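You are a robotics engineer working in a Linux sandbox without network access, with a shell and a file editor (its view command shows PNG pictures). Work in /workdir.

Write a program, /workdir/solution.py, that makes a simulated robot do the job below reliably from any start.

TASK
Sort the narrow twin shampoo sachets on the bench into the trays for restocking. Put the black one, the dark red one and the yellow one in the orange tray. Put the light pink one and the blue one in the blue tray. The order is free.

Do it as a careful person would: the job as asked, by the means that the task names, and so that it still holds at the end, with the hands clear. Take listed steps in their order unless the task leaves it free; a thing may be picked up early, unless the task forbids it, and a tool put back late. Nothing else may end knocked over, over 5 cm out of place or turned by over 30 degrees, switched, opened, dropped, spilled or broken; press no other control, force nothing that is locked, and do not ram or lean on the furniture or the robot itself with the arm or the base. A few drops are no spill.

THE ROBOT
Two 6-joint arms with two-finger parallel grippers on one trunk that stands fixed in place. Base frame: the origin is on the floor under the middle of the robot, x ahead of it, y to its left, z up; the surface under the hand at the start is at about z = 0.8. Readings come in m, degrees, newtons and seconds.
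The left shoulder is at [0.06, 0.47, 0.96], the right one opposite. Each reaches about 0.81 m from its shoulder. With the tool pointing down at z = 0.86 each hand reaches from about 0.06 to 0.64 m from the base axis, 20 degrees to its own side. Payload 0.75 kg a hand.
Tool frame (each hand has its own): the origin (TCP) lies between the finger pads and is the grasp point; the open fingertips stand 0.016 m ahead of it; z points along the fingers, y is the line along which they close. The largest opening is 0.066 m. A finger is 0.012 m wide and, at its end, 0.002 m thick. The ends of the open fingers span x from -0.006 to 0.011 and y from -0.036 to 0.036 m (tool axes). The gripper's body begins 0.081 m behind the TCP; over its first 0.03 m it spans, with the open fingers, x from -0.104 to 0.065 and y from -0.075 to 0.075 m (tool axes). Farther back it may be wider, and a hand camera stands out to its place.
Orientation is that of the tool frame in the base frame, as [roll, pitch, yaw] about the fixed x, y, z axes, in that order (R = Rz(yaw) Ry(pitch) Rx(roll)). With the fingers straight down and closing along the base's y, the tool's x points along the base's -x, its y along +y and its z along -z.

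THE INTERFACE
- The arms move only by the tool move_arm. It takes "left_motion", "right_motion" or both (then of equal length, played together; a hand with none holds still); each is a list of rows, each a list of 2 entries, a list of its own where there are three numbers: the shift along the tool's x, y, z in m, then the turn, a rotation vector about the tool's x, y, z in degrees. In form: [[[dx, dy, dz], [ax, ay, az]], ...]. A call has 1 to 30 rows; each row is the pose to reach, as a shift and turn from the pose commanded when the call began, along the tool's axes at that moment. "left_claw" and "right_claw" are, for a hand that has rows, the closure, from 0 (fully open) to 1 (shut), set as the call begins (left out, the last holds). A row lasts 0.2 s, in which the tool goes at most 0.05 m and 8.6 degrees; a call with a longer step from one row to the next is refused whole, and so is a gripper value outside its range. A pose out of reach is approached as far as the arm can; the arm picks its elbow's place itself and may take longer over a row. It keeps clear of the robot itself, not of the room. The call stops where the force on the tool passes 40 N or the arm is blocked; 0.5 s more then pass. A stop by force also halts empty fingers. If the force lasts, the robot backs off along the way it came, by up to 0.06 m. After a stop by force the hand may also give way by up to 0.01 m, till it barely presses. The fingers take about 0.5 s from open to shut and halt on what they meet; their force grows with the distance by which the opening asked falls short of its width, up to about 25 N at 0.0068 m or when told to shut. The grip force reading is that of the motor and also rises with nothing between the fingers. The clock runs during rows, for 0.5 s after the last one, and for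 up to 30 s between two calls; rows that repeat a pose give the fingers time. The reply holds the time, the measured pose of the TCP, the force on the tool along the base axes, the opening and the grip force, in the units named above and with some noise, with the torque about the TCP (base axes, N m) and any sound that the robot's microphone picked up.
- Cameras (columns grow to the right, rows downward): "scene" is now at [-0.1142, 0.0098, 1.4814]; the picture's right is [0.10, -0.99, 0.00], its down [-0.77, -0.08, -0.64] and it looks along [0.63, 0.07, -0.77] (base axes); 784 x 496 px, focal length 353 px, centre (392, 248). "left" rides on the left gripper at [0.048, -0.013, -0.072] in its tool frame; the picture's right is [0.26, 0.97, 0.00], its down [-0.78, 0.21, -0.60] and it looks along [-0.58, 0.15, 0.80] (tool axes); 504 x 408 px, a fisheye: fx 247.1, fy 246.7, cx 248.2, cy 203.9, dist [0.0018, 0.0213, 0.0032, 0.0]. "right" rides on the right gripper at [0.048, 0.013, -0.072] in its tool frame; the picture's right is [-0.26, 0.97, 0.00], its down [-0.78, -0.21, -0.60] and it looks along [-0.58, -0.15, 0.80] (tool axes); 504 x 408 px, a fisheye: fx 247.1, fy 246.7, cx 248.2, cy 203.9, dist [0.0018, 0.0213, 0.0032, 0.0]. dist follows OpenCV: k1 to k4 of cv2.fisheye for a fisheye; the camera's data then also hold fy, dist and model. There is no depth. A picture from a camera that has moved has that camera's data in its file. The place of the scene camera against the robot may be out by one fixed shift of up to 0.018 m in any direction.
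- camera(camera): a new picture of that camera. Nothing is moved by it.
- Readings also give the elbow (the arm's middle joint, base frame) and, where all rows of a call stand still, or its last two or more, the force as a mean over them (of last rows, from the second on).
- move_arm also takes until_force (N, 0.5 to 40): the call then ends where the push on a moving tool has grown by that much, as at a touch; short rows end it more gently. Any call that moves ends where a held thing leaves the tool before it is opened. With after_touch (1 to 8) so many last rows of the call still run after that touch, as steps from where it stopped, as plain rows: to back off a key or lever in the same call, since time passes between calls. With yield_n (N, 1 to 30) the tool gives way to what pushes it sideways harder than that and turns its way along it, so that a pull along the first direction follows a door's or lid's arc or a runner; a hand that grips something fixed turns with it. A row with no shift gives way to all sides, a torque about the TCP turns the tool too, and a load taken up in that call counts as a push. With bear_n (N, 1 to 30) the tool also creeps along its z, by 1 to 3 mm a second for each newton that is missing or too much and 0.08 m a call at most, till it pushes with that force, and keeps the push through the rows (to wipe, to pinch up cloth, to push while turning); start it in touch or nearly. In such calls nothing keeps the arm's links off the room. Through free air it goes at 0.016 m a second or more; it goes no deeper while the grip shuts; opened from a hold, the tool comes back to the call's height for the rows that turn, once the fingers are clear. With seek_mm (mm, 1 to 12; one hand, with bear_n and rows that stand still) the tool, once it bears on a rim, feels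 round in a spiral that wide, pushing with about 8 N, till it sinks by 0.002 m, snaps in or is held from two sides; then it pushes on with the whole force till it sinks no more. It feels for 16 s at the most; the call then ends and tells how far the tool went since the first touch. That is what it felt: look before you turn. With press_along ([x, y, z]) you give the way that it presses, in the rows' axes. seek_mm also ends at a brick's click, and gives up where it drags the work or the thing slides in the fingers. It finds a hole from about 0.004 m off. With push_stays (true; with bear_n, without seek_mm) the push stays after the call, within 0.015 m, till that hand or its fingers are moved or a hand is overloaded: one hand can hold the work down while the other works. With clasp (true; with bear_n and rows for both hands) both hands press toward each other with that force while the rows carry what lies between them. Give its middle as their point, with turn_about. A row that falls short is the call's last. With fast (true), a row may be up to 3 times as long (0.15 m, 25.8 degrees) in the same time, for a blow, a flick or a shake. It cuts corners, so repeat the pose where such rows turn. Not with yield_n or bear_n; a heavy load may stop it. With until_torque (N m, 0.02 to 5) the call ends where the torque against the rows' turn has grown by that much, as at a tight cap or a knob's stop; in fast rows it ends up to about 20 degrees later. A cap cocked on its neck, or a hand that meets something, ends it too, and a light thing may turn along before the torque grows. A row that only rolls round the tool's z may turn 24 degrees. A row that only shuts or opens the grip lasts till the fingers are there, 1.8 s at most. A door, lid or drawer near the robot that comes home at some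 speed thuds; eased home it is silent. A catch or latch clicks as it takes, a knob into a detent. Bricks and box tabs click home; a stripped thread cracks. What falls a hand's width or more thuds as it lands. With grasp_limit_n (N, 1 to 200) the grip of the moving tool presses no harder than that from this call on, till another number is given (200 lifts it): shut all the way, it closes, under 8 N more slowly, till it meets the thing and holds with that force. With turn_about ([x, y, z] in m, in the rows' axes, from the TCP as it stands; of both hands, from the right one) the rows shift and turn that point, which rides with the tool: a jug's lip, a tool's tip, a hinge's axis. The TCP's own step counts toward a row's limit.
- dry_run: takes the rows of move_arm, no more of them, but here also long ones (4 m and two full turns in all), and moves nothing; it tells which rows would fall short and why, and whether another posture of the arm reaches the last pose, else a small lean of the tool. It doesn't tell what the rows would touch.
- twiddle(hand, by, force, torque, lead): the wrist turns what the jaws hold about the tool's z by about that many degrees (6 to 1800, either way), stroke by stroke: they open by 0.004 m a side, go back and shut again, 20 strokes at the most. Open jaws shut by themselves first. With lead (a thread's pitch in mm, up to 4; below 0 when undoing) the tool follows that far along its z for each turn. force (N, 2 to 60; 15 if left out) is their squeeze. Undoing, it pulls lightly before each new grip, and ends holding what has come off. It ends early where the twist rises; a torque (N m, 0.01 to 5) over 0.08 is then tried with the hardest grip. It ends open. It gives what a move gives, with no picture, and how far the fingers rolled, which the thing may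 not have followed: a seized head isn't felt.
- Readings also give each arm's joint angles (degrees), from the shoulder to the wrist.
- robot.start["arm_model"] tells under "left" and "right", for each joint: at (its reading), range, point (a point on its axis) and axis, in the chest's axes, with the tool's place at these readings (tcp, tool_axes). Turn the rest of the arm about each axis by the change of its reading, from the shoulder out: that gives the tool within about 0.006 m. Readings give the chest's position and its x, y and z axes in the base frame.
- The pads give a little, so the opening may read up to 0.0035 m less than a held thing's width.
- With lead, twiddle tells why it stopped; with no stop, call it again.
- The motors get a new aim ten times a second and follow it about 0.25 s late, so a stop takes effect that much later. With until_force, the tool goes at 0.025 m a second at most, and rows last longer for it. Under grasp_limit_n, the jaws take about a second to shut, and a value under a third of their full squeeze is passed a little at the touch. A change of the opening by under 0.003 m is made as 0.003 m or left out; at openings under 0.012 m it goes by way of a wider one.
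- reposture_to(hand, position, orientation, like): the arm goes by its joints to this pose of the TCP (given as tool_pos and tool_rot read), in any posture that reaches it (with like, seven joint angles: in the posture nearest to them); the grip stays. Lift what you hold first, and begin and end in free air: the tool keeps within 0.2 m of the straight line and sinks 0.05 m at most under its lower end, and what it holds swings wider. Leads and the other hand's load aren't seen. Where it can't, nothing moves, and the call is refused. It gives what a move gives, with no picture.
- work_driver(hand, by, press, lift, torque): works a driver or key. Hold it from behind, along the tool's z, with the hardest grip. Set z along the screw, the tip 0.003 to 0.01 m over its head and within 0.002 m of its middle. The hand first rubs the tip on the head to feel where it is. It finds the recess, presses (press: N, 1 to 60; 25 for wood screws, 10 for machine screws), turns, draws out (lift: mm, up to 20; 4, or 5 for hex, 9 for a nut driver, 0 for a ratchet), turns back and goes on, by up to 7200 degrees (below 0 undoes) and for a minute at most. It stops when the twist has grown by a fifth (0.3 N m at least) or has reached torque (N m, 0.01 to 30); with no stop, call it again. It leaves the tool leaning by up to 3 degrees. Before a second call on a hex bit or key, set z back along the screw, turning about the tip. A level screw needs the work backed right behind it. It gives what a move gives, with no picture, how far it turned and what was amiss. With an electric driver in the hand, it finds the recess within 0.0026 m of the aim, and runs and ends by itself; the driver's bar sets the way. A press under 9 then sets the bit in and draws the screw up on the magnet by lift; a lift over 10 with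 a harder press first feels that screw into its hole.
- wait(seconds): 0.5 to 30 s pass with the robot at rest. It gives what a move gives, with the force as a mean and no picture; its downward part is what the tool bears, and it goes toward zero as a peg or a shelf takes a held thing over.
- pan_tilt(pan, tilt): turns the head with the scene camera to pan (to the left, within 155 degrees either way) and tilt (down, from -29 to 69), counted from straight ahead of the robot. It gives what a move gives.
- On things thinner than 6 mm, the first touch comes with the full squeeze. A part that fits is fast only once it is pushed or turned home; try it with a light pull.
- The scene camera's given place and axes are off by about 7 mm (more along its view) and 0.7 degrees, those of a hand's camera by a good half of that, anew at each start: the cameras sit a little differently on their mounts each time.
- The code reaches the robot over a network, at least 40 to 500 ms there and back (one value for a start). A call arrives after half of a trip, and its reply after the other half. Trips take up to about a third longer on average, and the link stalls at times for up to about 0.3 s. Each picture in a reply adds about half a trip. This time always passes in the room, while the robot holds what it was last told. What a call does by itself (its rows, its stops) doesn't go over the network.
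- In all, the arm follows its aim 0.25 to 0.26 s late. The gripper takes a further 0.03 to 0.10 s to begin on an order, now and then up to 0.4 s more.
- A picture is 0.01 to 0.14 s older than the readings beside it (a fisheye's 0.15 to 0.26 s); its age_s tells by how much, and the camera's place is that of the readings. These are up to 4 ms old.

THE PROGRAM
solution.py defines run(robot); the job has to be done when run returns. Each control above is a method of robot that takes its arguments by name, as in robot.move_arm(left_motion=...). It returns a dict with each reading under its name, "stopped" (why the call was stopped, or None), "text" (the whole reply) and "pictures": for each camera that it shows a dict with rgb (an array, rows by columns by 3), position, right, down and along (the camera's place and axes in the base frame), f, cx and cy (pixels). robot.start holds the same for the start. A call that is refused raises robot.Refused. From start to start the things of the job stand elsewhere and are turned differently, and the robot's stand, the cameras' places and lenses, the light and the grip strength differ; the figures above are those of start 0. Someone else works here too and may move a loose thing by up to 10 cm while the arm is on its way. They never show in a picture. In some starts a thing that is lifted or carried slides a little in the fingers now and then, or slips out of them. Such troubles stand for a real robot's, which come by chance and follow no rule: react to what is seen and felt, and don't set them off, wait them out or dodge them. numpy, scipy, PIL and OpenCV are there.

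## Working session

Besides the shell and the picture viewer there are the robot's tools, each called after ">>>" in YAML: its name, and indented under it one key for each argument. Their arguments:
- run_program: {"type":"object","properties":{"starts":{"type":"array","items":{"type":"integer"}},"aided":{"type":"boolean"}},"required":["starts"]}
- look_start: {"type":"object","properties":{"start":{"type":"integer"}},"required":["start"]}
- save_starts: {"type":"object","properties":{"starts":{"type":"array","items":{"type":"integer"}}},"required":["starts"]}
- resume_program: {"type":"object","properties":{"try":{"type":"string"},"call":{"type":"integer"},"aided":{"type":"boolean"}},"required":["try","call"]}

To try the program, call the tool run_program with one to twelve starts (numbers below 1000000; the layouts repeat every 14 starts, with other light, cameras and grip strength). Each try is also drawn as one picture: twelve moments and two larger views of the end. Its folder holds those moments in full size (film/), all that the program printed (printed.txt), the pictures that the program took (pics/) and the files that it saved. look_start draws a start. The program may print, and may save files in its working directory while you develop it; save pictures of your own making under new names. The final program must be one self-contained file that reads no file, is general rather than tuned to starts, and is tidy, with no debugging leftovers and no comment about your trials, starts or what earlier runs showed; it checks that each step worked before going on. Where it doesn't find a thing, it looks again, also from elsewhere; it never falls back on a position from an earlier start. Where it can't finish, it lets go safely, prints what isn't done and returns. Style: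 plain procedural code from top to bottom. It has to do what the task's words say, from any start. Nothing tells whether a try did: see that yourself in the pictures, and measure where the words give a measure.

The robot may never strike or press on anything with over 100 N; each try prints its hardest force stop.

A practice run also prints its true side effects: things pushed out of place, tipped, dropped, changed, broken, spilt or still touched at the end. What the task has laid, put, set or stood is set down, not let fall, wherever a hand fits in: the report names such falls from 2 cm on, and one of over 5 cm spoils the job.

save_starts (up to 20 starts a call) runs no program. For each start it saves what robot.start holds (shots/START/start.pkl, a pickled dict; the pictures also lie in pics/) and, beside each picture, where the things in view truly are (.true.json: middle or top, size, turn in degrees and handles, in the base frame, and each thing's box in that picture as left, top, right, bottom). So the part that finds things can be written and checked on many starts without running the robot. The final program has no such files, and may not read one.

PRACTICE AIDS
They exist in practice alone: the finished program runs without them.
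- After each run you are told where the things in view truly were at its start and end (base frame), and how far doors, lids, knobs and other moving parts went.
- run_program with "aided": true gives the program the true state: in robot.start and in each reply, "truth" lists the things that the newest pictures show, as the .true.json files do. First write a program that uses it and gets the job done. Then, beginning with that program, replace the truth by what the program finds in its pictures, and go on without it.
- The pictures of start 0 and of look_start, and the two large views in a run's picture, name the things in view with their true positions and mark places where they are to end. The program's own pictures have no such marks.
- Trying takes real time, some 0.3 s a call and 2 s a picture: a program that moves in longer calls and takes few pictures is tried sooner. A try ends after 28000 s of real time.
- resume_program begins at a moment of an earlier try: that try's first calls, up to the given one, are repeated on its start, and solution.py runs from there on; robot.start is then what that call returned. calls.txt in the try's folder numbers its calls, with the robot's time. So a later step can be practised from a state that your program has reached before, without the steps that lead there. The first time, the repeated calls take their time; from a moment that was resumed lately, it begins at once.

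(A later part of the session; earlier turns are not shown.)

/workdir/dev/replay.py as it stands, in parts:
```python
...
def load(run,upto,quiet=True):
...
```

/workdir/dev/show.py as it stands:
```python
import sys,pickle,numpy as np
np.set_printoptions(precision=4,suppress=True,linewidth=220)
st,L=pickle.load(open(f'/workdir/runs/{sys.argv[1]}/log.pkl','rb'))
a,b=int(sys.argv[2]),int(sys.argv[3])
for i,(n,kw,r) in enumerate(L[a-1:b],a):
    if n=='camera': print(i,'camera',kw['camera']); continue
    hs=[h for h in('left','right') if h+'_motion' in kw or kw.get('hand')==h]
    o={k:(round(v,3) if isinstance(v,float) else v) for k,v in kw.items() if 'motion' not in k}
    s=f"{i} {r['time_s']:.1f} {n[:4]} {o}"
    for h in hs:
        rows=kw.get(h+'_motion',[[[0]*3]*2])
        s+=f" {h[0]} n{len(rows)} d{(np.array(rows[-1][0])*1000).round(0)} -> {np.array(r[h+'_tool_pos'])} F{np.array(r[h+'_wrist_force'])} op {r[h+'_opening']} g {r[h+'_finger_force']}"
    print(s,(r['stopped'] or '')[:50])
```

```bash
cd /workdir/dev; python show.py 016_start20 168 190; echo; python show.py 016_start22 174 192
```

```text
168 280.9 move {} r n6 d[   5.    2. -133.] -> [ 0.2845 -0.1214  0.936 ] F[-0.9 -2.1 -9.1] op 0.0046 g 2.8 
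169 282.0 move {} r n2 d[  1.   2. -14.] -> [ 0.2848 -0.1201  0.949 ] F[ 0.3 -1.5 -8.5] op 0.0046 g 2.5 
170 289.5 move {} r n30 d[-232.  195.   -7.] -> [ 0.5844 -0.1081  0.9674] F[-20.  -13.1  -2.7] op 0.0044 g 1.7 
171 291.8 move {} r n8 d[ 55. -28.  36.] -> [ 0.6573 -0.1034  0.9695] F[-21.6 -12.8  -2.8] op 0.0043 g 2.0 
172 292.9 move {} r n2 d[-12.   8.  14.] -> [ 0.6599 -0.1056  0.949 ] F[-23.1 -14.1  -1.5] op 0.0043 g 1.8 
173 camera right
174 295.2 move {} r n4 d[-37. -47.  22.] -> [ 0.633  -0.0593  0.9209] F[-26.7 -18.7  -2. ] op 0.0043 g 2.1 
175 camera right
176 297.6 move {} r n6 d[-34.  14.  34.] -> [ 0.6288 -0.0588  0.8731] F[-12.8 -10.4   1.1] op 0.0043 g 1.7 
177 299.5 move {} r n6 d[-16.   9.  26.] -> [ 0.6303 -0.0578  0.8435] F[-11.8  -8.4   3. ] op 0.0043 g 2.0 
178 301.0 move {'right_claw': 0.485} r n1 d[0 0 0] -> [ 0.6299 -0.0582  0.8433] F[-17.1 -12.6  -2.3] op 0.0342 g 0.1 
179 302.1 move {} r n2 d[0 0 0] -> [ 0.63   -0.0581  0.8435] F[-14.7 -10.1  -1.1] op 0.0342 g 0.0 
180 303.4 move {} r n3 d[ 11.  -4. -16.] -> [ 0.6286 -0.0592  0.8474] F[-19.9 -14.6  -3.2] op 0.0342 g 0.0 
181 304.6 move {} r n3 d[ 10.  -3. -12.] -> [ 0.6296 -0.0595  0.8498] F[12.6  9.3 -4.2] op 0.0342 g 0.0 
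182 305.9 move {} r n3 d[  7.  -3. -10.] -> [ 0.6301 -0.06    0.8585] F[-16.6 -11.7   0.9] op 0.0342 g 0.1 stopped in row 3 (right hand): the force on the to
183 307.4 move {'right_claw': 0.212} r n1 d[0 0 0] -> [ 0.63   -0.06    0.8583] F[ 7.1  4.7 -0.4] op 0.0522 g 0.1 
184 308.8 move {} r n4 d[ 36. -16. -49.] -> [ 0.6314 -0.0595  0.899 ] F[29.7 20.  -2.3] op 0.0522 g 0.0 
185 309.9 move {} r n2 d[ 14.  -6. -15.] -> [ 0.6324 -0.0582  0.9201] F[27.7 20.3 -0.9] op 0.0522 g 0.1 
186 311.6 move {'right_claw': 0.0} r n1 d[0 0 0] -> [ 0.632  -0.0584  0.9205] F[27.7 20.5 -1.5] op 0.066 g 0.1 
187 313.1 move {} r n4 d[ 35.  42. -28.] -> [ 0.6577 -0.1069  0.9452] F[ 8.9  5.5 -4.9] op 0.066 g 0.0 
188 camera right
189 320.4 move {} r n30 d[-232.  148. -509.] -> [ 0.2297 -0.4622  1.1285] F[ 7.1 -0.7  4. ] op 0.066 g 0.1 
190 321.5 move {} r n2 d[ 15. -10.  -7.] -> [ 0.2142 -0.4741  1.1319] F[ 3.2  0.3 -3.1] op 0.066 g 0.0 

174 257.0 move {} l n2 d[-2.  3.  0.] -> [0.5265 0.3907 0.8427] F[-16.1   3.9   0.7] op 0.0657 g 0.1 
175 258.1 move {} l n3 d[-0. -1. 17.] -> [0.5292 0.3905 0.8301] F[ 3.8 -0.2  5.7] op 0.0657 g 0.1 
176 259.7 move {'bear_n': 4, 'press_along': [0.0007946597263745068, -0.005635630695820846, 0.999983803960134]} l n5 d[0 0 0] -> [0.5298 0.3901 0.8171] F[ 2.6 -0.1  5.3] op 0.0657 g 0.1 
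177 261.3 move {'bear_n': 4, 'press_along': [0.0007626099372285541, -0.005621149469216919, 0.999983910422927]} l n5 d[0 0 0] -> [0.5301 0.3902 0.8166] F[-2.7 -0.1 11.6] op 0.0657 g 0.2 
178 camera left
179 262.8 move {} l n2 d[ 0.  0. -6.] -> [0.5301 0.3901 0.8168] F[-1.   0.4  4.4] op 0.0657 g 0.2 
180 264.0 move {'left_claw': 0.939} l n1 d[0 0 0] -> [0.5297 0.3894 0.8166] F[-2.2  1.1  5.3] op 0.0046 g 4.3 
181 265.7 move {} l n6 d[   3.    8. -133.] -> [0.5254 0.3906 0.8766] F[10.6 -2.6  2.3] op 0.004 g 1.1 stopped in row 4 (left hand): the held thing left 
182 267.1 move {} l n4 d[  1.   5. -73.] -> [0.5274 0.3911 0.9357] F[ 0.8 -0.4 -9.1] op 0.004 g 0.9 
183 268.1 move {} l n2 d[ -2.   2. -14.] -> [0.5303 0.3899 0.9498] F[ 0.5 -0.1 -9.4] op 0.0036 g 1.1 
184 270.7 move {} l n10 d[-242.  -23.  -17.] -> [0.544  0.1468 0.9807] F[-14.8  10.6  -1.7] op 0.0033 g 0.0 
185 271.7 move {} l n2 d[ 6. -6. 19.] -> [0.5467 0.1455 0.9634] F[-6.1  3.6  2.8] op 0.0033 g 0.1 
186 camera left
187 camera left
188 273.9 move {} l n5 d[-74.  31.  85.] -> [0.613  0.0618 0.9168] F[-20.1  15.6   0. ] op 0.0033 g 0.1 
189 camera left
190 275.8 move {} l n5 d[ 15. -21.  29.] -> [0.6112 0.0602 0.8795] F[-22.1  17.2  -0.7] op 0.0033 g 0.2 
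191 277.3 move {} l n5 d[ 10. -13.  27.] -> [0.6125 0.0587 0.8518] F[0.8 1.1 5.5] op 0.0033 g 0.0 
192 278.3 move {} l n2 d[ 2. -2.  2.] -> [0.6098 0.0588 0.8443] F[ 1.1 -1.   4. ] op 0.0033 g 0.2 
```

```bash
cd /workdir/dev; cat > held.py <<'EOF'
"""held.py run a b : the sachet nearest the TCP, in tool axes"""
import sys,pickle,numpy as np
from scipy.spatial.transform import Rotation
np.set_printoptions(precision=0,suppress=True,linewidth=220)
st,L=pickle.load(open(f'/workdir/runs/{sys.argv[1]}/log.pkl','rb'))
a,b=int(sys.argv[2]),int(sys.argv[3])
for i,(n,kw,r) in enumerate(L[a-1:b],a):
    if n!='move_arm': continue
    h='left' if 'left_motion' in kw else 'right'
    p=np.array(r[h+'_tool_pos']); A=Rotation.from_euler('xyz',r[h+'_tool_rot'],degrees=True).as_matrix()
    T=[t for t in r.get('truth',[]) if t['name'].startswith('sham')]
    t=min(T,key=lambda t:np.linalg.norm(t['centre']-p)) if T else None
    s=f"{i} {r['time_s']:.1f} z{1000*(p[2]-.8):.0f} op{1000*r[h+'_opening']:.1f} g{r[h+'_finger_force']}"
    if t: s+=f" c{1000*(t['centre']-p)@A} "+(' '.join(str(1000*(np.array(c)-p)@A) for c in t['corners']) if 'corners' in t else '')
    print(s,(r['stopped'] or '')[:60])
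EOF
python held.py 016_start22 176 186; python show.py 016_start16 225 245 | cut -c1-170; python held.py 016_start16 225 245; python held.py 016_start20 176 186
```

```text
176 259.7 z17 op65.7 g0.1 c[-1. -3.  9.]  
177 261.3 z17 op65.7 g0.2 c[-1. -4.  8.]  
179 262.8 z17 op65.7 g0.2 c[-1. -4.  9.]  
180 264.0 z17 op4.6 g4.3 c[-0. -1.  6.] [-62.  23.  -1.] [58. 20. -4.] [ 59. -14. -13.] [-61. -25.  -6.] 
181 265.7 z77 op4.0 g1.1 c[-2. -8. 13.] [-67.   4.  -3.] [64. -8. 10.] [ 62. -18.  28.] [-59. -37.  16.] stopped in row 4 (left hand): the held thing left the tool; 
182 267.1 z136 op4.0 g0.9 c[-2. -8. 16.] [-69.   4.   6.] [ 63. -10.   5.] [ 62. -19.  24.] [-59. -37.  25.] 
183 268.1 z150 op3.6 g1.1 c[-2. -5. 17.] [-67.   3.   3.] [64.  4.  7.] [ 63. -10.  19.] [-59. -36.  24.] 
184 270.7 z181 op3.3 g0.0 c[-53. -13. 207.] [-120.   -3.  235.] [ 17.  14. 198.] [ 17. -24. 182.] [-120.  -43.  219.] 
185 271.7 z163 op3.3 g0.1 c[-56.  -5. 191.] [-123.    6.  219.] [ 13.  23. 181.] [ 13. -16. 166.] [-123.  -35.  203.] 
225 347.6 move {} l n2 d[ 2.  4. 14.] -> [0.3118 0.0118 0.8362] F[  6.5 -10.9   0.6] op 0.0657 g 0.0 
226 348.6 move {} l n2 d[  3.  -1. -10.] -> [0.3093 0.0108 0.8364] F[ 3.3 -5.7 -5.1] op 0.0657 g 0.0 
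227 349.6 move {} l n2 d[  1.  -3. -10.] -> [0.3093 0.0103 0.84  ] F[ 2.5 -3.7 -8.9] op 0.0657 g 0.1 
228 camera left
229 351.0 move {} l n2 d[-13.   0.   1.] -> [0.3145 0.0188 0.8437] F[ 10.6 -20.1  -3.6] op 0.0657 g 0.1 
230 352.2 move {} l n3 d[-2.  2. 18.] -> [0.3162 0.0177 0.8395] F[  4.9 -10.4   2.2] op 0.0657 g 0.0 
231 353.8 move {'bear_n': 4, 'press_along': [-0.011633554826344815, 0.023459556448749655, 0.9996570960150937]} l n5 d[0 0 0] -> [0.3176 0.016  0.8348] F[-0.3 -0.9  5.4] o
232 355.4 move {'bear_n': 4, 'press_along': [-0.020166028087453325, 0.03721836315411704, 0.9991036606655507]} l n5 d[0 0 0] -> [0.319  0.0166 0.8202] F[ 0.6 -2.   5.4] op
233 357.0 move {'bear_n': 4, 'press_along': [-0.021957113109987016, 0.03551911552753298, 0.9991277584053087]} l n5 d[0 0 0] -> [0.3195 0.016  0.8165] F[ 0.6 -3.8 14.1] op
234 358.6 move {'bear_n': 4, 'press_along': [-0.023711259270980344, 0.03727045621951032, 0.9990238682218631]} l n5 d[0 0 0] -> [0.3194 0.0161 0.8165] F[ 2.7 -4.9  8.5] op
235 camera left
236 360.1 move {} l n2 d[-0. -0. -4.] -> [0.3192 0.0163 0.8165] F[ 1.9 -3.9  3.8] op 0.0655 g 0.0 
237 362.1 move {'left_claw': 0.939} l n1 d[0 0 0] -> [0.319  0.017  0.8168] F[ 1.3 -3.3  4.5] op 0.0042 g 0.9 
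238 363.9 move {} l n6 d[  -3.  -10. -133.] -> [0.3182 0.0191 0.925 ] F[ 0.7 -1.2 -7.9] op 0.004 g 0.6 
239 364.9 move {} l n2 d[  0.  -3. -25.] -> [0.3187 0.0169 0.9513] F[ 2.7 -7.9 -5.2] op 0.004 g 0.7 
240 370.6 move {} l n25 d[-279. -139.    4.] -> [0.5714 0.1966 0.9813] F[-18.3   8.8  -3.2] op 0.004 g 0.0 
241 371.5 move {} l n2 d[ 3. -4. 18.] -> [0.5745 0.1964 0.9641] F[-18.1   9.7  -1.9] op 0.004 g 0.0 
242 camera left
243 camera left
244 373.8 move {} l n5 d[-67.  32.  70.] -> [0.6271 0.1201 0.9194] F[-21.2  14.4  -0.9] op 0.004 g 0.0 
245 camera left
225 347.6 z36 op65.7 g0.0 c[-15.   5.  32.] [-86. -16.  36.] [-86.  27.  34.] [56. 25. 28.] [ 56. -18.  30.] 
226 348.6 z36 op65.7 g0.0 c[-17.   3.  32.] [-88. -18.  37.] [-88.  25.  35.] [54. 24. 28.] [ 54. -20.  30.] 
227 349.6 z40 op65.7 g0.1 c[-17.   4.  36.] [-88. -17.  41.] [-88.  25.  39.] [54. 25. 32.] [ 54. -19.  34.] 
229 351.0 z44 op65.7 g0.1 c[-7.  5. 39.] [-79. -15.  43.] [-78.  28.  40.] [64. 25. 35.] [ 63. -19.  38.] 
230 352.2 z39 op65.7 g0.0 c[-8.  7. 34.] [-79. -12.  39.] [-79.  30.  35.] [64. 27. 31.] [ 62. -16.  35.] 
231 353.8 z35 op65.7 g0.0 c[-9.  9. 29.] [-81. -11.  33.] [-80.  32.  29.] [62. 30. 26.] [ 61. -14.  31.] 
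232 355.4 z20 op65.7 g0.1 c[-8.  9. 15.] [-80. -11.  19.] [-79.  32.  14.] [63. 30. 12.] [ 62. -14.  16.] 
233 357.0 z16 op66.0 g1.1 c[-9. 10. 11.] [-80. -11.  15.] [-80.  32.  10.] [63. 30.  8.] [ 62. -14.  13.] 
234 358.6 z16 op65.8 g0.4 c[-9. 10. 11.] [-80. -11.  15.] [-80.  32.  10.] [63. 30.  8.] [ 62. -14.  13.] 
236 360.1 z16 op65.5 g0.0 c[-9.  9. 11.] [-80. -11.  15.] [-79.  32.  10.] [63. 30.  8.] [ 62. -14.  13.] 
237 362.1 z17 op4.2 g0.9 c[-9.  1.  7.] [-78. -17.  -1.] [-77.  22.  -3.] [60. 15. -4.] [ 54. -23.  -4.] 
238 363.9 z125 op4.0 g0.6 c[-2.  5. 26.] [-60.   8.  70.] [-60.  24.  66.] [ 58.  -5. -16.] [ 48. -21. -16.] 
239 364.9 z151 op4.0 g0.7 c[-2.  5. 26.] [-61.   9.  70.] [-59.  26.  66.] [ 57.  -5. -16.] [ 48. -21. -16.] 
240 370.6 z181 op4.0 g0.0 c[-29. -65. 167.] [-90. -40. 192.] [ 39. -49. 163.] [ 30. -83. 135.] [-98. -83. 172.] 
241 371.5 z164 op4.0 g0.0 c[-38. -62. 149.] [-99. -36. 172.] [ 30. -46. 147.] [ 22. -80. 120.] [-107.  -78.  151.] 
244 373.8 z119 op4.0 g0.0 c[ 34. -43.  97.] [105. -20.  95.] [103. -62.  73.] [-37. -70. 104.] [-34. -29. 126.] 
176 297.6 z73 op4.3 g1.7 c[-5. -0. 16.] [58. 14. 12.] [ 58. -18.  28.] [-72.  -8.  25.] [-65.  26.  -1.] 
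177 299.5 z43 op4.3 g2.0 c[-5. -3. 12.] [58. 14. 14.] [ 57. -17.  30.] [-67. -22.   2.] [-65.  19. -13.] 
178 301.0 z43 op34.2 g0.1 c[ -6. -17.  18.] [58. -4. 37.] [ 52. -40.  37.] [-70. -32.   2.] [-67.   9.  -4.] 
179 302.1 z43 op34.2 g0.0 c[ -7. -17.  18.] [58. -4. 39.] [ 52. -40.  39.] [-69. -33.   3.] [-67.   9.  -4.] 
180 303.4 z47 op34.2 g0.0 c[ -7. -17.  20.] [58. -5. 39.] [ 51. -40.  42.] [-72. -32.   8.] [-69.  10.   1.] 
181 304.6 z50 op34.2 g0.0 c[ -7. -16.  20.] [59. -5. 38.] [ 51. -42.  38.] [-72. -32.  11.] [-69.  10.   3.] 
182 305.9 z58 op34.2 g0.1 c[ -7. -17.  21.] [60. -8. 37.] [ 51. -44.  35.] [-72. -30.  14.] [-69.  13.  13.] stopped in row 3 (right hand): the force on the tool passed 
183 307.4 z58 op52.2 g0.1 c[ -7. -25.  22.] [ 59. -18.  41.] [ 54. -52.  29.] [-74. -32.  13.] [-67.  10.  14.] 
184 308.8 z99 op52.2 g0.0 c[-34. -10.  78.] [  8.   1. 131.] [ 26. -14. 109.] [-77. -25.  27.] [-96.  -2.  49.] 
185 309.9 z120 op52.2 g0.1 c[-51.  -3.  92.] [-10.  10. 145.] [  8.  -9. 126.] [-93. -20.  41.] [-112.    5.   60.] 
186 311.6 z120 op66.0 g0.1 c[-51.  -3.  92.] [-10.  11. 146.] [  8.  -9. 126.] [-93. -19.  41.] [-112.    5.   61.] 
```

```bash
cd /workdir/dev; python - <<'EOF'
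import pickle
for run in ['016_start22','016_start16','016_start20','016_start13']:
    st,L=pickle.load(open(f'/workdir/runs/{run}/log.pkl','rb'))
    print(run,[(i+1,kw['camera'][0]) for i,(n,kw,r) in enumerate(L) if n=='camera' and i>140])
EOF
```

```text
016_start22 [(142, 'l'), (149, 'l'), (151, 'l'), (163, 'l'), (166, 's'), (168, 'l'), (170, 'l'), (172, 'l'), (178, 'l'), (186, 'l'), (187, 'l'), (189, 'l'), (203, 'l'), (206, 's'), (208, 'l'), (210, 'l'), (212, 'l'), (217, 'l'), (224, 'l'), (226, 'l'), (239, 'l'), (242, 's')]
016_start16 [(153, 'r'), (156, 's'), (158, 'l'), (160, 'l'), (161, 'l'), (167, 'l'), (171, 'l'), (177, 'l'), (181, 'l'), (188, 'l'), (194, 's'), (196, 'r'), (199, 'r'), (201, 'r'), (206, 'r'), (220, 's'), (222, 'l'), (224, 'l'), (228, 'l'), (235, 'l'), (242, 'l'), (243, 'l'), (245, 'l'), (258, 'l'), (261, 's'), (263, 'l'), (265, 'l'), (267, 'l'), (272, 'l'), (279, 'l'), (281, 'l'), (292, 'l'), (295, 's')]
016_start20 [(150, 'r'), (153, 's'), (155, 'r'), (157, 'r'), (159, 'r'), (165, 'r'), (173, 'r'), (175, 'r'), (188, 'r'), (192, 's'), (194, 's'), (196, 's'), (198, 'l'), (201, 'r')]
016_start13 [(143, 'l'), (146, 'l'), (158, 'l'), (161, 's'), (163, 'l'), (166, 'l'), (168, 'l'), (174, 'l'), (181, 'l'), (183, 'l'), (196, 'l'), (199, 's'), (201, 's'), (203, 's'), (205, 'l'), (208, 'r')]
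```

```bash
cd /workdir/dev; cat > grips.py <<'EOF'
"""each pinch: force and how far out the sachet sits, from the pinch to the release"""
import sys,pickle,glob,numpy as np
from scipy.spatial.transform import Rotation
np.set_printoptions(precision=0,suppress=True,linewidth=220)
for pre in sys.argv[1:]:
  for f in sorted(glob.glob(f'/workdir/runs/{pre}*/log.pkl')):
    st,L=pickle.load(open(f,'rb')); run=f.split('/')[-2]; cur=None
    for i,(n,kw,r) in enumerate(L):
        if n!='move_arm': continue
        h='left' if 'left_motion' in kw else 'right'
        p=np.array(r[h+'_tool_pos']); A=Rotation.from_euler('xyz',r[h+'_tool_rot'],degrees=True).as_matrix()
        T=[t for t in r.get('truth',[]) if t['name'].startswith('sham')]
        t=min(T,key=lambda t:np.linalg.norm(t['centre']-p)) if T else None
        c=1000*(t['centre']-p)@A if t else np.full(3,np.nan)
        if r[h+'_opening']<0.015:
            if cur is None: cur=[i+1,pre_y]
            cur.append((1000*r[h+'_opening'],r[h+'_finger_force'],c[2],c[1]))
        else:
            pre_y=c[1]
            if cur is not None:
                a=np.array(cur[2:]); w=''
                k=min(i+4,len(L)-1)
                while 'truth' not in L[k][2]: k-=1
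                T=[t for t in L[k][2]['truth'] if t['name'].startswith('sham') and 'corners' in t]
                print(run,cur[0],'y%3.0f'%cur[1],'op %.1f'%a[0,0],'g',' '.join('%.1f'%x for x in a[:,1][:9]),'| z',' '.join('%.0f'%x for x in a[:,2][:9]),'SLIP' if np.nanmax(a[:,2])>60 else ''); cur=None
EOF
python grips.py 012 016 | cut -c1-150
```

```text
012_start13 20 y -4 op 4.5 g 2.5 2.6 2.4 2.3 2.2 1.7 1.8 1.9 1.9 | z 5 7 7 6 7 6 6 6 6 
012_start13 59 y -2 op 4.2 g 2.2 1.8 1.2 1.1 1.3 1.7 1.9 1.3 1.2 | z 6 10 10 6 6 6 7 7 8 
012_start13 94 y -7 op 4.2 g 1.9 2.2 1.4 1.2 1.0 0.8 0.9 0.7 0.7 | z 6 8 11 11 10 10 11 11 10 
012_start13 131 y -1 op 4.5 g 2.1 2.1 2.1 2.0 2.0 2.3 1.8 2.1 2.3 | z 9 9 12 13 13 13 13 13 12 
012_start13 168 y -5 op 4.5 g 2.0 1.1 1.5 1.2 1.8 1.7 1.4 1.4 1.8 | z 9 11 11 9 9 9 9 9 9 
012_start16 19 y -1 op 4.6 g 2.6 1.5 2.1 1.1 2.1 1.6 1.8 2.3 1.8 | z 6 9 8 7 7 7 7 6 6 
012_start16 55 y  0 op 4.3 g 2.1 1.5 2.1 1.8 1.6 1.5 1.5 2.5 1.7 | z 4 4 3 3 3 4 4 3 4 
012_start16 97 y -2 op 4.0 g 0.9 1.3 1.2 1.0 1.3 1.4 0.4 0.1 | z 7 11 11 11 12 20 20 34 
012_start16 132 y -7 op 4.3 g 1.9 1.7 2.5 2.3 2.4 1.8 2.2 2.5 1.9 | z 7 10 9 9 9 9 8 8 7 
012_start16 169 y  6 op 4.0 g 0.1 0.3 1.0 1.0 0.4 1.0 0.5 0.3 1.2 | z 9 16 16 20 21 21 21 21 18 
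012_start18 21 y -6 op 4.3 g 4.1 0.9 1.2 0.5 1.4 0.6 1.0 1.9 0.9 | z 9 14 14 15 13 14 14 14 14 
012_start18 59 y  3 op 4.1 g 0.1 0.4 0.1 1.1 0.6 0.5 0.8 0.3 0.2 | z 3 4 3 2 1 2 2 3 2 
012_start18 96 y  5 op 4.3 g 1.9 1.6 1.7 1.5 1.9 1.3 0.7 1.1 1.6 | z 5 12 13 16 17 14 15 15 17 
012_start18 129 y 10 op 4.3 g 0.8 0.3 1.0 1.7 1.3 0.1 0.4 0.3 0.5 | z 11 11 19 21 30 33 32 32 33 
012_start18 166 y  0 op 3.8 g 1.6 1.0 1.7 0.7 0.9 0.5 0.8 0.9 0.9 | z 2 3 3 3 3 2 2 2 2 
012_start20 21 y -1 op 4.1 g 2.4 2.4 2.2 2.7 2.4 1.7 2.3 2.1 1.4 | z 6 9 9 7 7 6 6 6 7 
012_start20 57 y -6 op 3.7 g 1.0 0.9 1.4 0.9 0.7 0.5 0.7 1.5 | z 0 1 1 -1 -1 -2 -1 -2 
012_start20 90 y -5 op 4.4 g 1.9 1.3 1.9 0.9 1.5 0.4 0.9 0.5 0.7 | z 5 6 6 6 6 6 6 7 7 
012_start20 126 y -3 op 4.4 g 2.1 1.3 1.8 1.6 1.7 1.7 1.4 1.4 1.9 | z 10 12 11 14 13 13 12 10 10 
012_start20 160 y -0 op 4.1 g 2.2 1.9 2.0 2.2 2.7 2.0 2.5 1.7 | z 9 14 14 14 16 16 15 10 
012_start21 28 y -4 op 4.6 g 2.2 2.7 2.4 2.2 1.7 2.2 2.8 2.2 2.2 | z 6 6 8 8 8 7 7 7 7 
012_start21 67 y -8 op 4.6 g 1.3 2.9 2.2 2.2 1.5 2.5 2.2 2.6 | z 9 11 12 13 13 13 13 11 
012_start21 102 y -7 op 4.2 g 2.3 2.9 2.9 2.6 2.4 1.8 1.2 | z 5 10 10 12 13 13 17 
012_start21 134 y -9 op 4.6 g 2.8 1.7 1.4 1.3 1.1 1.3 0.8 1.6 | z 11 13 13 18 18 18 18 13 
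012_start21 169 y  1 op 4.2 g 3.3 2.6 1.3 1.1 0.9 1.1 1.5 0.5 | z 7 7 17 16 15 15 14 11 
012_start21 195 y-10 op 3.7 g 0.1 0.2 0.1 0.0 0.1 0.2 0.1 0.1 0.0 | z 16 130 143 181 167 98 103 64 38 SLIP
012_start21 236 y-10 op 4.4 g 1.9 1.7 1.4 1.1 1.4 1.0 1.4 0.9 1.1 | z 6 9 9 12 12 12 12 13 12 
012_start22 23 y  1 op 5.3 g 4.7 3.5 3.9 3.5 2.0 1.9 2.4 2.2 | z 9 13 14 15 15 16 16 16 
012_start22 55 y  2 op 3.6 g 0.8 0.7 0.8 1.0 0.8 1.2 0.9 0.9 | z 4 5 5 4 4 4 4 4 
012_start22 91 y 12 op 4.3 g 1.5 1.6 1.1 1.0 1.1 1.1 1.2 1.2 | z 6 8 7 10 10 10 9 8 
012_start22 124 y 10 op 4.6 g 2.9 1.5 1.9 1.5 1.6 1.1 1.4 1.5 1.4 | z 6 9 9 9 12 12 12 12 12 
012_start22 158 y -3 op 4.6 g 1.4 1.1 1.1 1.4 1.8 1.3 2.1 1.8 | z 3 8 9 11 10 12 11 10 
012_start23 25 y  1 op 4.8 g 3.8 2.6 2.6 1.5 1.0 2.1 2.3 1.6 | z 6 11 12 15 15 16 16 16 
012_start23 59 y -1 op 4.6 g 1.4 1.1 0.7 1.5 0.8 0.1 0.7 0.7 0.9 | z 5 7 9 9 10 10 10 10 10 
012_start23 96 y -2 op 4.0 g 1.5 1.9 2.0 1.9 1.7 1.6 1.6 1.8 1.6 | z 6 11 11 17 16 16 16 16 15 
012_start23 129 y  4 op 4.4 g 1.0 2.0 2.3 1.4 2.0 1.8 2.1 2.0 1.9 | z 8 8 10 11 9 9 9 9 9 
012_start23 166 y  2 op 4.4 g 0.6 1.0 1.0 0.6 0.5 0.3 0.7 1.0 | z 3 4 4 2 3 2 2 3 
012_start25 20 y  0 op 4.1 g 0.6 0.8 1.1 1.1 0.4 0.7 1.0 0.8 1.0 | z 2 3 3 5 6 6 6 5 5 
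012_start25 54 y -2 op 4.4 g 1.3 1.0 1.0 0.6 1.0 1.1 0.6 1.5 1.2 | z 6 10 11 11 11 12 12 11 11 
012_start25 87 y -1 op 3.9 g 1.2 1.5 1.6 1.3 1.4 1.1 0.5 1.4 0.5 | z 7 7 12 12 14 13 13 14 14 
012_start25 122 y -5 op 4.4 g 2.3 1.2 1.1 0.8 0.4 0.7 0.7 0.8 | z 1 2 2 2 1 2 2 1 
012_start25 156 y -7 op 4.8 g 2.0 1.8 2.3 2.2 2.8 2.6 1.9 2.2 2.2 | z 16 19 19 14 15 14 15 14 14 
016_start13 20 y -4 op 4.5 g 2.0 2.1 1.6 1.6 1.8 1.5 2.1 2.1 1.8 | z 5 5 6 6 6 6 5 5 5 
016_start13 57 y -1 op 4.8 g 2.3 2.5 3.1 2.4 2.8 2.5 3.0 2.3 2.0 | z 9 9 12 11 12 12 11 12 12 
016_start13 102 y -3 op 4.2 g 1.7 1.8 1.1 1.7 1.5 1.1 0.9 1.1 1.0 | z 6 9 8 6 6 7 7 7 8 
016_start13 138 y -6 op 4.5 g 1.7 1.7 1.3 1.9 1.3 0.8 0.9 1.0 1.0 | z 5 11 13 12 11 14 17 17 18 
016_start13 176 y -4 op 4.5 g 2.6 2.3 2.0 1.4 2.3 1.7 1.6 2.1 1.9 | z 8 9 10 9 9 9 8 9 8 
016_start16 19 y -1 op 4.2 g 1.1 0.6 1.7 0.6 1.5 1.1 1.5 1.5 0.7 | z 7 7 10 11 9 9 9 10 9 
016_start16 56 y  2 op 3.7 g 2.7 1.7 1.6 1.7 1.8 2.3 1.9 1.1 1.8 | z 2 4 3 4 3 3 3 3 4 
016_start16 94 y -3 op 4.6 g 3.2 3.3 3.4 2.3 2.9 2.9 2.4 3.3 2.9 | z 8 10 10 12 11 11 12 12 12 
016_start16 132 y -6 op 3.0 g 2.3 2.4 2.1 2.2 2.0 2.8 2.8 2.5 2.7 | z 9 12 12 12 12 11 10 10 9 
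016_start16 208 y  3 op 4.3 g 1.5 1.7 1.1 1.3 1.4 1.7 1.7 | z 6 8 8 7 8 8 9 
016_start16 237 y  9 op 4.2 g 0.9 0.6 0.7 0.0 0.0 0.0 0.1 0.1 0.1 | z 7 26 26 167 149 97 96 66 41 SLIP
016_start16 274 y  3 op 3.4 g 2.3 2.1 1.8 1.8 1.8 1.6 1.7 2.4 | z 6 9 10 8 10 9 9 9 
016_start18 21 y -7 op 1.9 g 20.8 1.3 1.8 1.4 2.4 1.5 2.1 1.8 1.9 | z 8 11 11 10 10 10 11 11 11 
016_start18 56 y -0 op 4.6 g 2.0 1.7 1.4 1.8 1.6 2.3 2.0 1.2 2.0 | z 8 10 11 10 9 10 9 9 9 
016_start18 105 y 10 op 4.3 g 1.3 0.9 1.5 2.0 2.0 2.0 2.0 1.2 1.4 | z 10 10 11 11 10 10 9 11 10 
016_start18 146 y 15 op 4.6 g 1.9 1.9 1.6 1.9 1.2 1.6 0.9 1.5 1.6 | z 12 17 18 19 18 18 17 8 7 
016_start18 184 y -1 op 4.3 g 2.4 2.0 1.5 1.9 1.3 1.9 2.0 2.0 1.6 | z 7 9 9 10 9 8 8 8 9 
016_start20 20 y -3 op 4.3 g 1.6 0.8 1.7 1.1 1.0 0.8 1.4 1.4 1.2 | z 7 8 8 6 5 5 5 6 6 
016_start20 58 y -5 op 4.1 g 1.7 1.4 2.0 1.8 1.0 1.1 0.8 1.7 1.1 | z 1 2 2 -1 -1 -2 -1 -2 -1 
016_start20 94 y -5 op 4.4 g 1.7 0.9 0.6 1.0 0.9 0.8 1.1 0.8 0.9 | z 6 7 8 6 5 6 6 6 7 
016_start20 132 y -3 op 3.9 g 0.0 2.8 1.8 3.0 2.6 3.3 2.2 2.8 | z 7 8 8 8 8 9 9 4 
016_start20 167 y  1 op 4.8 g 2.8 2.8 2.5 1.7 2.0 1.8 2.1 1.7 2.0 | z 9 12 13 16 16 16 16 16 12 
016_start21 20 y-10 op 4.6 g 2.2 1.5 2.1 2.1 2.1 1.8 1.7 | z 9 11 11 11 11 11 11 
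016_start21 56 y -6 op 3.8 g 0.1 0.5 0.8 0.5 0.8 0.9 0.6 0.8 0.9 | z 4 7 6 7 6 6 6 6 6 
016_start21 93 y -7 op 5.6 g 5.4 2.1 2.1 1.9 1.4 1.5 2.2 1.5 1.1 | z 8 13 14 15 15 14 14 13 12 
016_start21 132 y-12 op 4.2 g 3.7 3.5 3.7 3.4 2.7 2.7 3.0 3.0 3.1 | z 4 3 4 3 10 12 13 13 11 
016_start21 173 y  1 op 4.7 g 3.0 1.7 1.2 1.2 1.3 1.2 1.1 0.8 0.6 | z 6 14 14 14 13 13 13 15 15 
016_start22 23 y  1 op 4.6 g 2.1 1.7 1.4 1.9 1.6 1.5 1.6 2.3 | z 10 13 12 12 11 12 12 13 
016_start22 59 y  3 op 4.6 g 2.4 2.4 1.9 2.1 1.9 2.0 1.1 2.0 1.8 | z 7 7 9 10 7 8 8 8 9 
016_start22 102 y 12 op 4.3 g 1.1 1.9 1.8 1.3 1.7 1.9 1.5 1.3 1.7 | z 5 6 7 10 10 9 8 7 7 
016_start22 144 y 14 op 4.3 g 1.3 1.9 2.2 2.3 2.0 2.0 2.1 1.5 2.3 | z 10 15 14 19 20 21 21 22 20 
016_start22 180 y -4 op 4.6 g 4.3 1.1 0.9 1.1 0.0 0.1 0.1 0.2 0.0 | z 6 13 16 17 207 191 95 68 44 SLIP
016_start22 219 y -4 op 4.0 g 1.6 2.4 2.1 1.4 2.1 1.6 1.9 2.0 1.4 | z 8 9 9 11 10 11 12 12 11 
```

```bash
cd /workdir/dev; python grips.py 010 011 | cut -c1-150; grep -n "grasp_limit\|_claw" /workdir/runs/010_start12/solution.py /workdir/runs/011_start19/solution.py
```

```text
010_start12 22 y  5 op 2.0 g 16.5 16.5 16.9 16.9 17.1 16.3 16.3 16.1 16.4 | z 6 11 10 14 16 18 20 22 21 
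010_start12 57 y -5 op 2.0 g 16.8 17.0 16.3 16.5 16.6 17.1 16.8 | z 8 12 15 12 10 16 10 
010_start12 90 y  2 op 2.0 g 16.8 16.4 16.8 16.6 17.0 16.3 16.1 16.3 16.5 | z 8 14 14 13 11 13 11 12 12 
010_start12 128 y  7 op 2.0 g 16.5 16.5 16.5 16.3 15.6 16.3 16.5 15.8 16.3 | z 7 10 12 9 10 8 8 8 8 
010_start12 161 y  6 op 2.0 g 16.2 16.6 16.3 17.0 16.9 17.3 15.3 15.0 | z 4 12 14 13 13 13 12 10 
010_start12 194 y -4 op 2.0 g 33.0 16.6 16.8 16.2 16.4 15.9 16.2 16.6 16.5 | z 7 12 13 12 13 11 11 12 11 
010_start13 23 y -4 op 2.1 g 17.0 16.6 17.2 16.2 16.9 16.8 16.6 16.2 15.7 | z 9 13 14 14 15 17 16 15 16 
010_start13 65 y -1 op 1.8 g 16.7 16.9 16.4 16.7 16.6 16.5 17.0 16.6 17.0 | z 9 15 15 14 13 14 14 16 18 
010_start13 99 y -4 op 1.8 g 16.6 16.2 16.8 16.3 16.2 16.1 16.8 16.0 16.6 | z 8 17 16 13 14 9 9 7 7 
010_start13 134 y -4 op 2.1 g 17.6 17.2 18.2 17.4 17.5 13.5 13.6 14.2 13.7 | z 8 14 15 15 15 19 18 19 17 
010_start13 170 y -5 op 2.1 g 16.3 15.3 15.6 15.8 15.3 16.1 15.5 15.8 15.4 | z 6 14 13 12 12 15 16 15 12 
010_start17 24 y -0 op 2.0 g 13.0 12.9 12.9 12.7 12.7 12.2 12.5 12.3 12.2 | z 6 10 10 8 8 8 8 9 8 
010_start17 62 y -2 op 2.0 g 12.8 12.7 12.3 12.6 12.6 13.3 12.9 12.9 12.4 | z 5 9 9 11 11 12 13 14 16 
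010_start17 103 y -3 op 2.0 g 12.7 12.3 12.8 12.1 12.5 12.6 13.0 12.5 | z 9 12 12 12 11 9 14 12 
010_start17 140 y  5 op 2.0 g 12.7 12.4 12.9 13.1 11.9 13.1 12.5 13.0 12.4 | z 7 13 13 10 9 11 11 10 9 
010_start17 173 y  6 op 0.0 g 16.1 | z 20 
010_start17 191 y  7 op 1.9 g 12.3 13.0 12.8 12.8 12.7 12.7 12.5 11.7 | z 9 16 16 14 14 21 22 21 
010_start18 21 y -4 op 1.9 g 14.7 21.6 13.4 13.4 13.8 14.0 13.6 13.2 13.3 | z 8 17 17 11 12 12 10 11 12 
010_start18 56 y  1 op 1.9 g 25.1 15.7 14.7 15.1 15.2 15.4 14.6 14.7 15.2 | z 8 9 10 7 7 7 7 8 8 
010_start18 102 y  5 op 1.9 g 15.4 14.5 14.6 14.7 14.8 14.5 14.9 15.5 | z 5 8 6 6 5 6 8 5 
010_start19 21 y -4 op 1.9 g 14.4 14.1 14.3 14.1 13.9 14.3 13.7 14.1 13.3 | z 8 10 13 13 14 9 12 7 10 
010_start19 55 y -3 op 1.9 g 13.6 13.9 13.8 13.7 14.3 13.9 14.1 13.5 14.3 | z 8 10 10 11 10 16 18 17 17 
010_start19 94 y  2 op 1.9 g 14.6 14.0 13.5 14.6 14.4 13.8 14.1 14.2 | z 6 10 12 13 13 12 14 12 
010_start19 126 y -0 op 1.9 g 14.1 14.1 14.2 14.5 14.1 14.1 13.7 14.4 14.5 | z 4 9 9 14 13 13 12 12 12 
010_start19 161 y -3 op 1.9 g 14.2 13.9 13.7 14.2 13.4 14.2 14.1 13.9 14.6 | z 8 14 15 16 15 16 14 18 16 
010_start22 23 y  1 op 2.0 g 16.8 16.5 17.0 16.8 14.6 14.2 14.7 15.2 14.1 | z 9 10 11 10 11 11 11 11 11 
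010_start22 59 y  2 op 2.0 g 12.9 13.0 13.1 12.6 13.1 16.4 17.0 16.3 16.9 | z 6 8 7 7 5 6 7 8 9 
010_start22 97 y 10 op 2.0 g 16.2 16.7 16.1 16.9 16.2 16.8 16.8 15.5 16.1 | z 5 9 8 16 16 16 13 12 14 
010_start22 131 y 11 op 2.0 g 16.4 16.7 19.9 12.5 12.7 12.3 12.4 12.6 | z 6 14 13 17 18 13 15 13 
010_start22 159 y -3 op 2.0 g 15.8 15.4 15.7 15.3 15.4 15.3 15.4 16.0 15.4 | z 6 8 8 11 10 11 11 11 12 
010_start22 207 y 12 op 2.0 g 17.2 17.0 16.7 15.9 16.6 17.4 16.7 16.5 | z 5 10 11 15 17 16 14 9 
010_start22 239 y -2 op 2.0 g 16.6 17.2 16.4 16.0 16.9 16.7 16.5 16.8 17.3 | z 6 10 10 13 10 11 11 9 11 
010_start23 23 y  1 op 1.8 g 25.6 15.7 15.6 15.7 15.8 15.9 15.5 15.4 15.3 | z 6 9 9 9 9 9 8 8 9 
010_start23 62 y  0 op 2.0 g 15.2 16.1 15.6 15.6 15.7 15.5 15.5 15.3 | z 9 12 14 12 10 11 10 10 
010_start23 95 y -1 op 2.0 g 15.7 15.1 16.1 15.5 15.9 15.1 15.2 14.9 15.3 | z 10 24 17 24 25 26 25 21 13 
010_start23 133 y  3 op 2.0 g 15.9 15.7 15.7 15.9 15.7 15.5 15.7 15.9 13.3 | z 8 10 9 9 10 10 11 10 9 
010_start23 167 y -2 op 2.0 g 15.8 15.5 15.9 15.1 15.3 15.9 15.3 15.5 15.1 | z 6 6 7 6 6 4 4 8 9 
010_start24 20 y -1 op 1.9 g 13.2 13.1 13.4 13.4 14.0 14.0 13.1 13.8 13.5 | z 8 8 9 8 8 9 9 8 7 
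010_start24 54 y  0 op 1.9 g 13.1 12.8 13.2 12.9 13.2 13.1 13.1 13.1 13.1 | z 6 5 7 7 7 6 5 3 2 
010_start24 82 y -1 op 1.9 g 13.1 13.1 13.2 13.1 12.7 13.0 13.1 12.9 | z 9 11 11 14 13 14 13 13 
010_start24 119 y -2 op 1.9 g 12.7 12.6 12.5 12.6 12.6 12.1 12.8 12.4 12.4 | z 6 15 16 15 14 19 18 18 18 
010_start24 152 y  3 op 1.9 g 13.2 13.8 13.4 13.5 12.9 13.0 13.0 13.2 13.0 | z 9 10 11 8 5 7 7 10 10 
010_start24 186 y -8 op 1.9 g 22.4 13.5 13.1 12.9 13.1 12.8 13.3 | z 9 13 21 22 18 17 17 
011_start19 22 y -5 op 9.0 g 0.5 0.2 0.0 0.1 0.7 0.1 0.0 | z 5 19 19 22 29 23 15 
011_start19 47 y -4 op 7.4 g 0.8 1.1 0.5 0.7 0.3 1.1 1.1 0.4 | z 5 6 6 8 8 8 8 4 
011_start19 73 y -4 op 6.1 g 0.3 0.3 0.9 1.0 0.7 0.8 1.0 | z 2 4 4 4 3 4 3 
011_start19 98 y -5 op 3.2 g 2.2 1.8 2.0 1.4 2.1 1.8 1.3 | z 4 4 4 5 4 5 4 
011_start19 124 y -4 op 9.9 g 1.2 0.7 0.8 0.0 0.5 0.1 0.7 0.9 | z 8 12 11 13 12 12 12 11 
011_start19 149 y -2 op 7.7 g 2.2 1.3 1.6 1.9 1.6 1.4 1.5 1.6 | z 8 10 11 12 11 11 11 10 
011_start19 175 y -2 op 6.1 g 0.1 0.6 0.9 1.3 0.9 0.7 0.6 1.3 | z 8 11 10 12 11 10 11 10 
011_start19 200 y -2 op 6.1 g 0.7 3.8 2.9 3.6 3.4 3.3 3.2 3.5 | z 8 11 11 11 11 11 11 10 
011_start19 230 y -5 op 9.3 g 1.0 0.5 0.5 0.1 0.1 0.4 | z 7 18 19 18 18 9 
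011_start19 255 y -4 op 6.7 g 2.0 0.9 1.6 1.4 1.1 1.4 1.1 1.0 | z 8 12 12 12 13 12 12 10 
011_start19 281 y -3 op 5.4 g 3.5 3.3 2.4 2.8 3.5 3.2 3.0 2.8 | z 9 12 13 13 13 12 13 11 
011_start19 308 y -6 op 3.2 g 5.2 2.8 2.8 3.2 2.5 2.4 2.6 3.2 2.9 | z 8 13 14 13 13 13 13 12 11 
011_start19 337 y -0 op 9.0 g 0.9 0.8 0.5 0.5 0.3 1.0 1.0 0.5 | z 6 8 8 10 10 10 10 9 
011_start19 361 y  0 op 2.6 g 8.4 1.3 1.1 1.1 0.9 1.0 0.8 1.1 0.9 | z 5 10 10 12 10 10 11 11 10 
011_start19 387 y -0 op 1.9 g 13.8 1.8 1.7 1.8 1.4 1.5 2.4 1.5 | z 5 8 9 11 10 10 10 9 
011_start19 412 y  1 op 3.2 g 3.5 3.2 3.8 4.2 3.1 2.4 3.1 2.8 | z 7 8 8 9 8 8 9 9 
011_start19 441 y  2 op 9.0 g 0.1 0.9 0.2 0.1 0.1 0.1 0.0 0.3 0.6 | z 5 8 9 10 9 9 10 10 8 
011_start19 469 y  4 op 7.4 g 1.1 0.9 0.8 1.1 1.1 0.9 0.4 1.5 0.8 | z 9 10 10 11 9 10 11 10 8 
011_start19 496 y  3 op 6.1 g 1.4 1.7 1.7 1.5 0.8 1.8 1.6 1.5 | z 6 9 9 8 9 8 8 8 
011_start19 523 y  2 op 4.5 g 1.3 1.4 1.2 1.2 28.2 1.6 0.7 1.2 | z 6 7 8 9 11 11 11 9 
011_start24 21 y -1 op 9.6 g 1.2 0.6 1.1 0.7 0.5 0.7 0.4 0.8 | z 12 17 16 14 15 15 14 13 
011_start24 46 y -1 op 6.5 g 0.4 0.5 0.1 0.4 0.1 0.4 0.3 0.4 | z 9 13 13 12 13 14 14 11 
011_start24 72 y -0 op 1.9 g 11.9 2.0 12.4 0.1 0.7 0.9 0.9 0.3 | z 8 9 10 9 9 10 10 10 
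011_start24 96 y -1 op 3.7 g 2.4 2.3 2.2 1.7 2.1 1.7 2.0 2.4 | z 9 10 10 9 10 10 10 10 
011_start24 126 y  0 op 9.6 g 1.6 1.0 1.4 0.7 1.2 1.8 1.0 2.0 | z 9 11 12 11 11 11 12 11 
011_start24 153 y -2 op 6.8 g 1.4 1.5 1.8 1.5 1.5 2.2 1.7 1.7 | z 9 14 15 14 15 15 15 12 
011_start24 181 y  0 op 5.6 g 1.5 1.5 1.3 1.4 1.0 1.0 1.0 1.0 1.2 | z 8 13 13 14 14 13 13 13 12 
011_start24 209 y -0 op 1.9 g 19.1 3.8 2.9 3.4 2.9 3.3 3.0 2.9 | z 9 16 17 17 17 16 16 12 
011_start24 239 y -2 op 9.6 g 2.4 0.7 0.5 0.1 0.1 0.1 0.0 0.1 0.1 | z 9 12 12 106 129 131 51 36 6 SLIP
011_start24 272 y -1 op 10.9 g 2.4 0.9 0.3 0.6 0.5 0.4 0.8 0.4 | z 9 13 12 15 18 19 19 13 
011_start24 297 y -1 op 5.0 g 0.9 0.6 0.6 0.8 0.4 0.1 1.0 1.1 1.3 | z 8 10 10 8 10 10 11 10 9 
011_start24 323 y -2 op 1.9 g 10.2 0.3 0.5 0.7 0.7 0.4 0.5 0.4 | z 6 11 11 12 14 14 17 12 
011_start24 347 y -3 op 3.1 g 2.4 2.5 2.4 1.8 2.0 1.9 1.7 2.1 | z 7 11 11 9 10 10 11 10 
011_start24 376 y -3 op 10.5 g 2.2 0.0 0.2 0.2 0.6 0.0 0.4 0.2 | z 8 15 16 16 17 17 16 13 
011_start24 403 y -2 op 6.5 g 1.0 0.2 0.7 1.1 1.2 1.0 0.8 | z 6 9 8 9 9 8 9 
011_start24 427 y -2 op 4.7 g 0.7 1.0 1.5 1.2 1.3 0.9 1.0 | z 6 8 8 8 8 8 7 
011_start24 452 y -1 op 3.1 g 1.7 2.1 2.2 1.6 2.3 2.6 2.2 2.6 | z 5 10 9 9 8 9 8 8 
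/workdir/runs/010_start12/solution.py:249:        stand(state, hand, 1, **{hand + "_claw": 1 - width / FULL_OPENING}, grasp_limit_n=GRIP_FORCE)
/workdir/runs/011_start19/solution.py:249:        stand(state, hand, 1, **{hand + "_claw": 1 - width / FULL_OPENING}, grasp_limit_n=GRIP_FORCE)
/workdir/runs/011_start19/solution.py:918:        stand(state, hand, 1, **{hand + "_claw": 1 - GAP[0] / FULL_OPENING}, grasp_limit_n=GRIP_FORCE)
```

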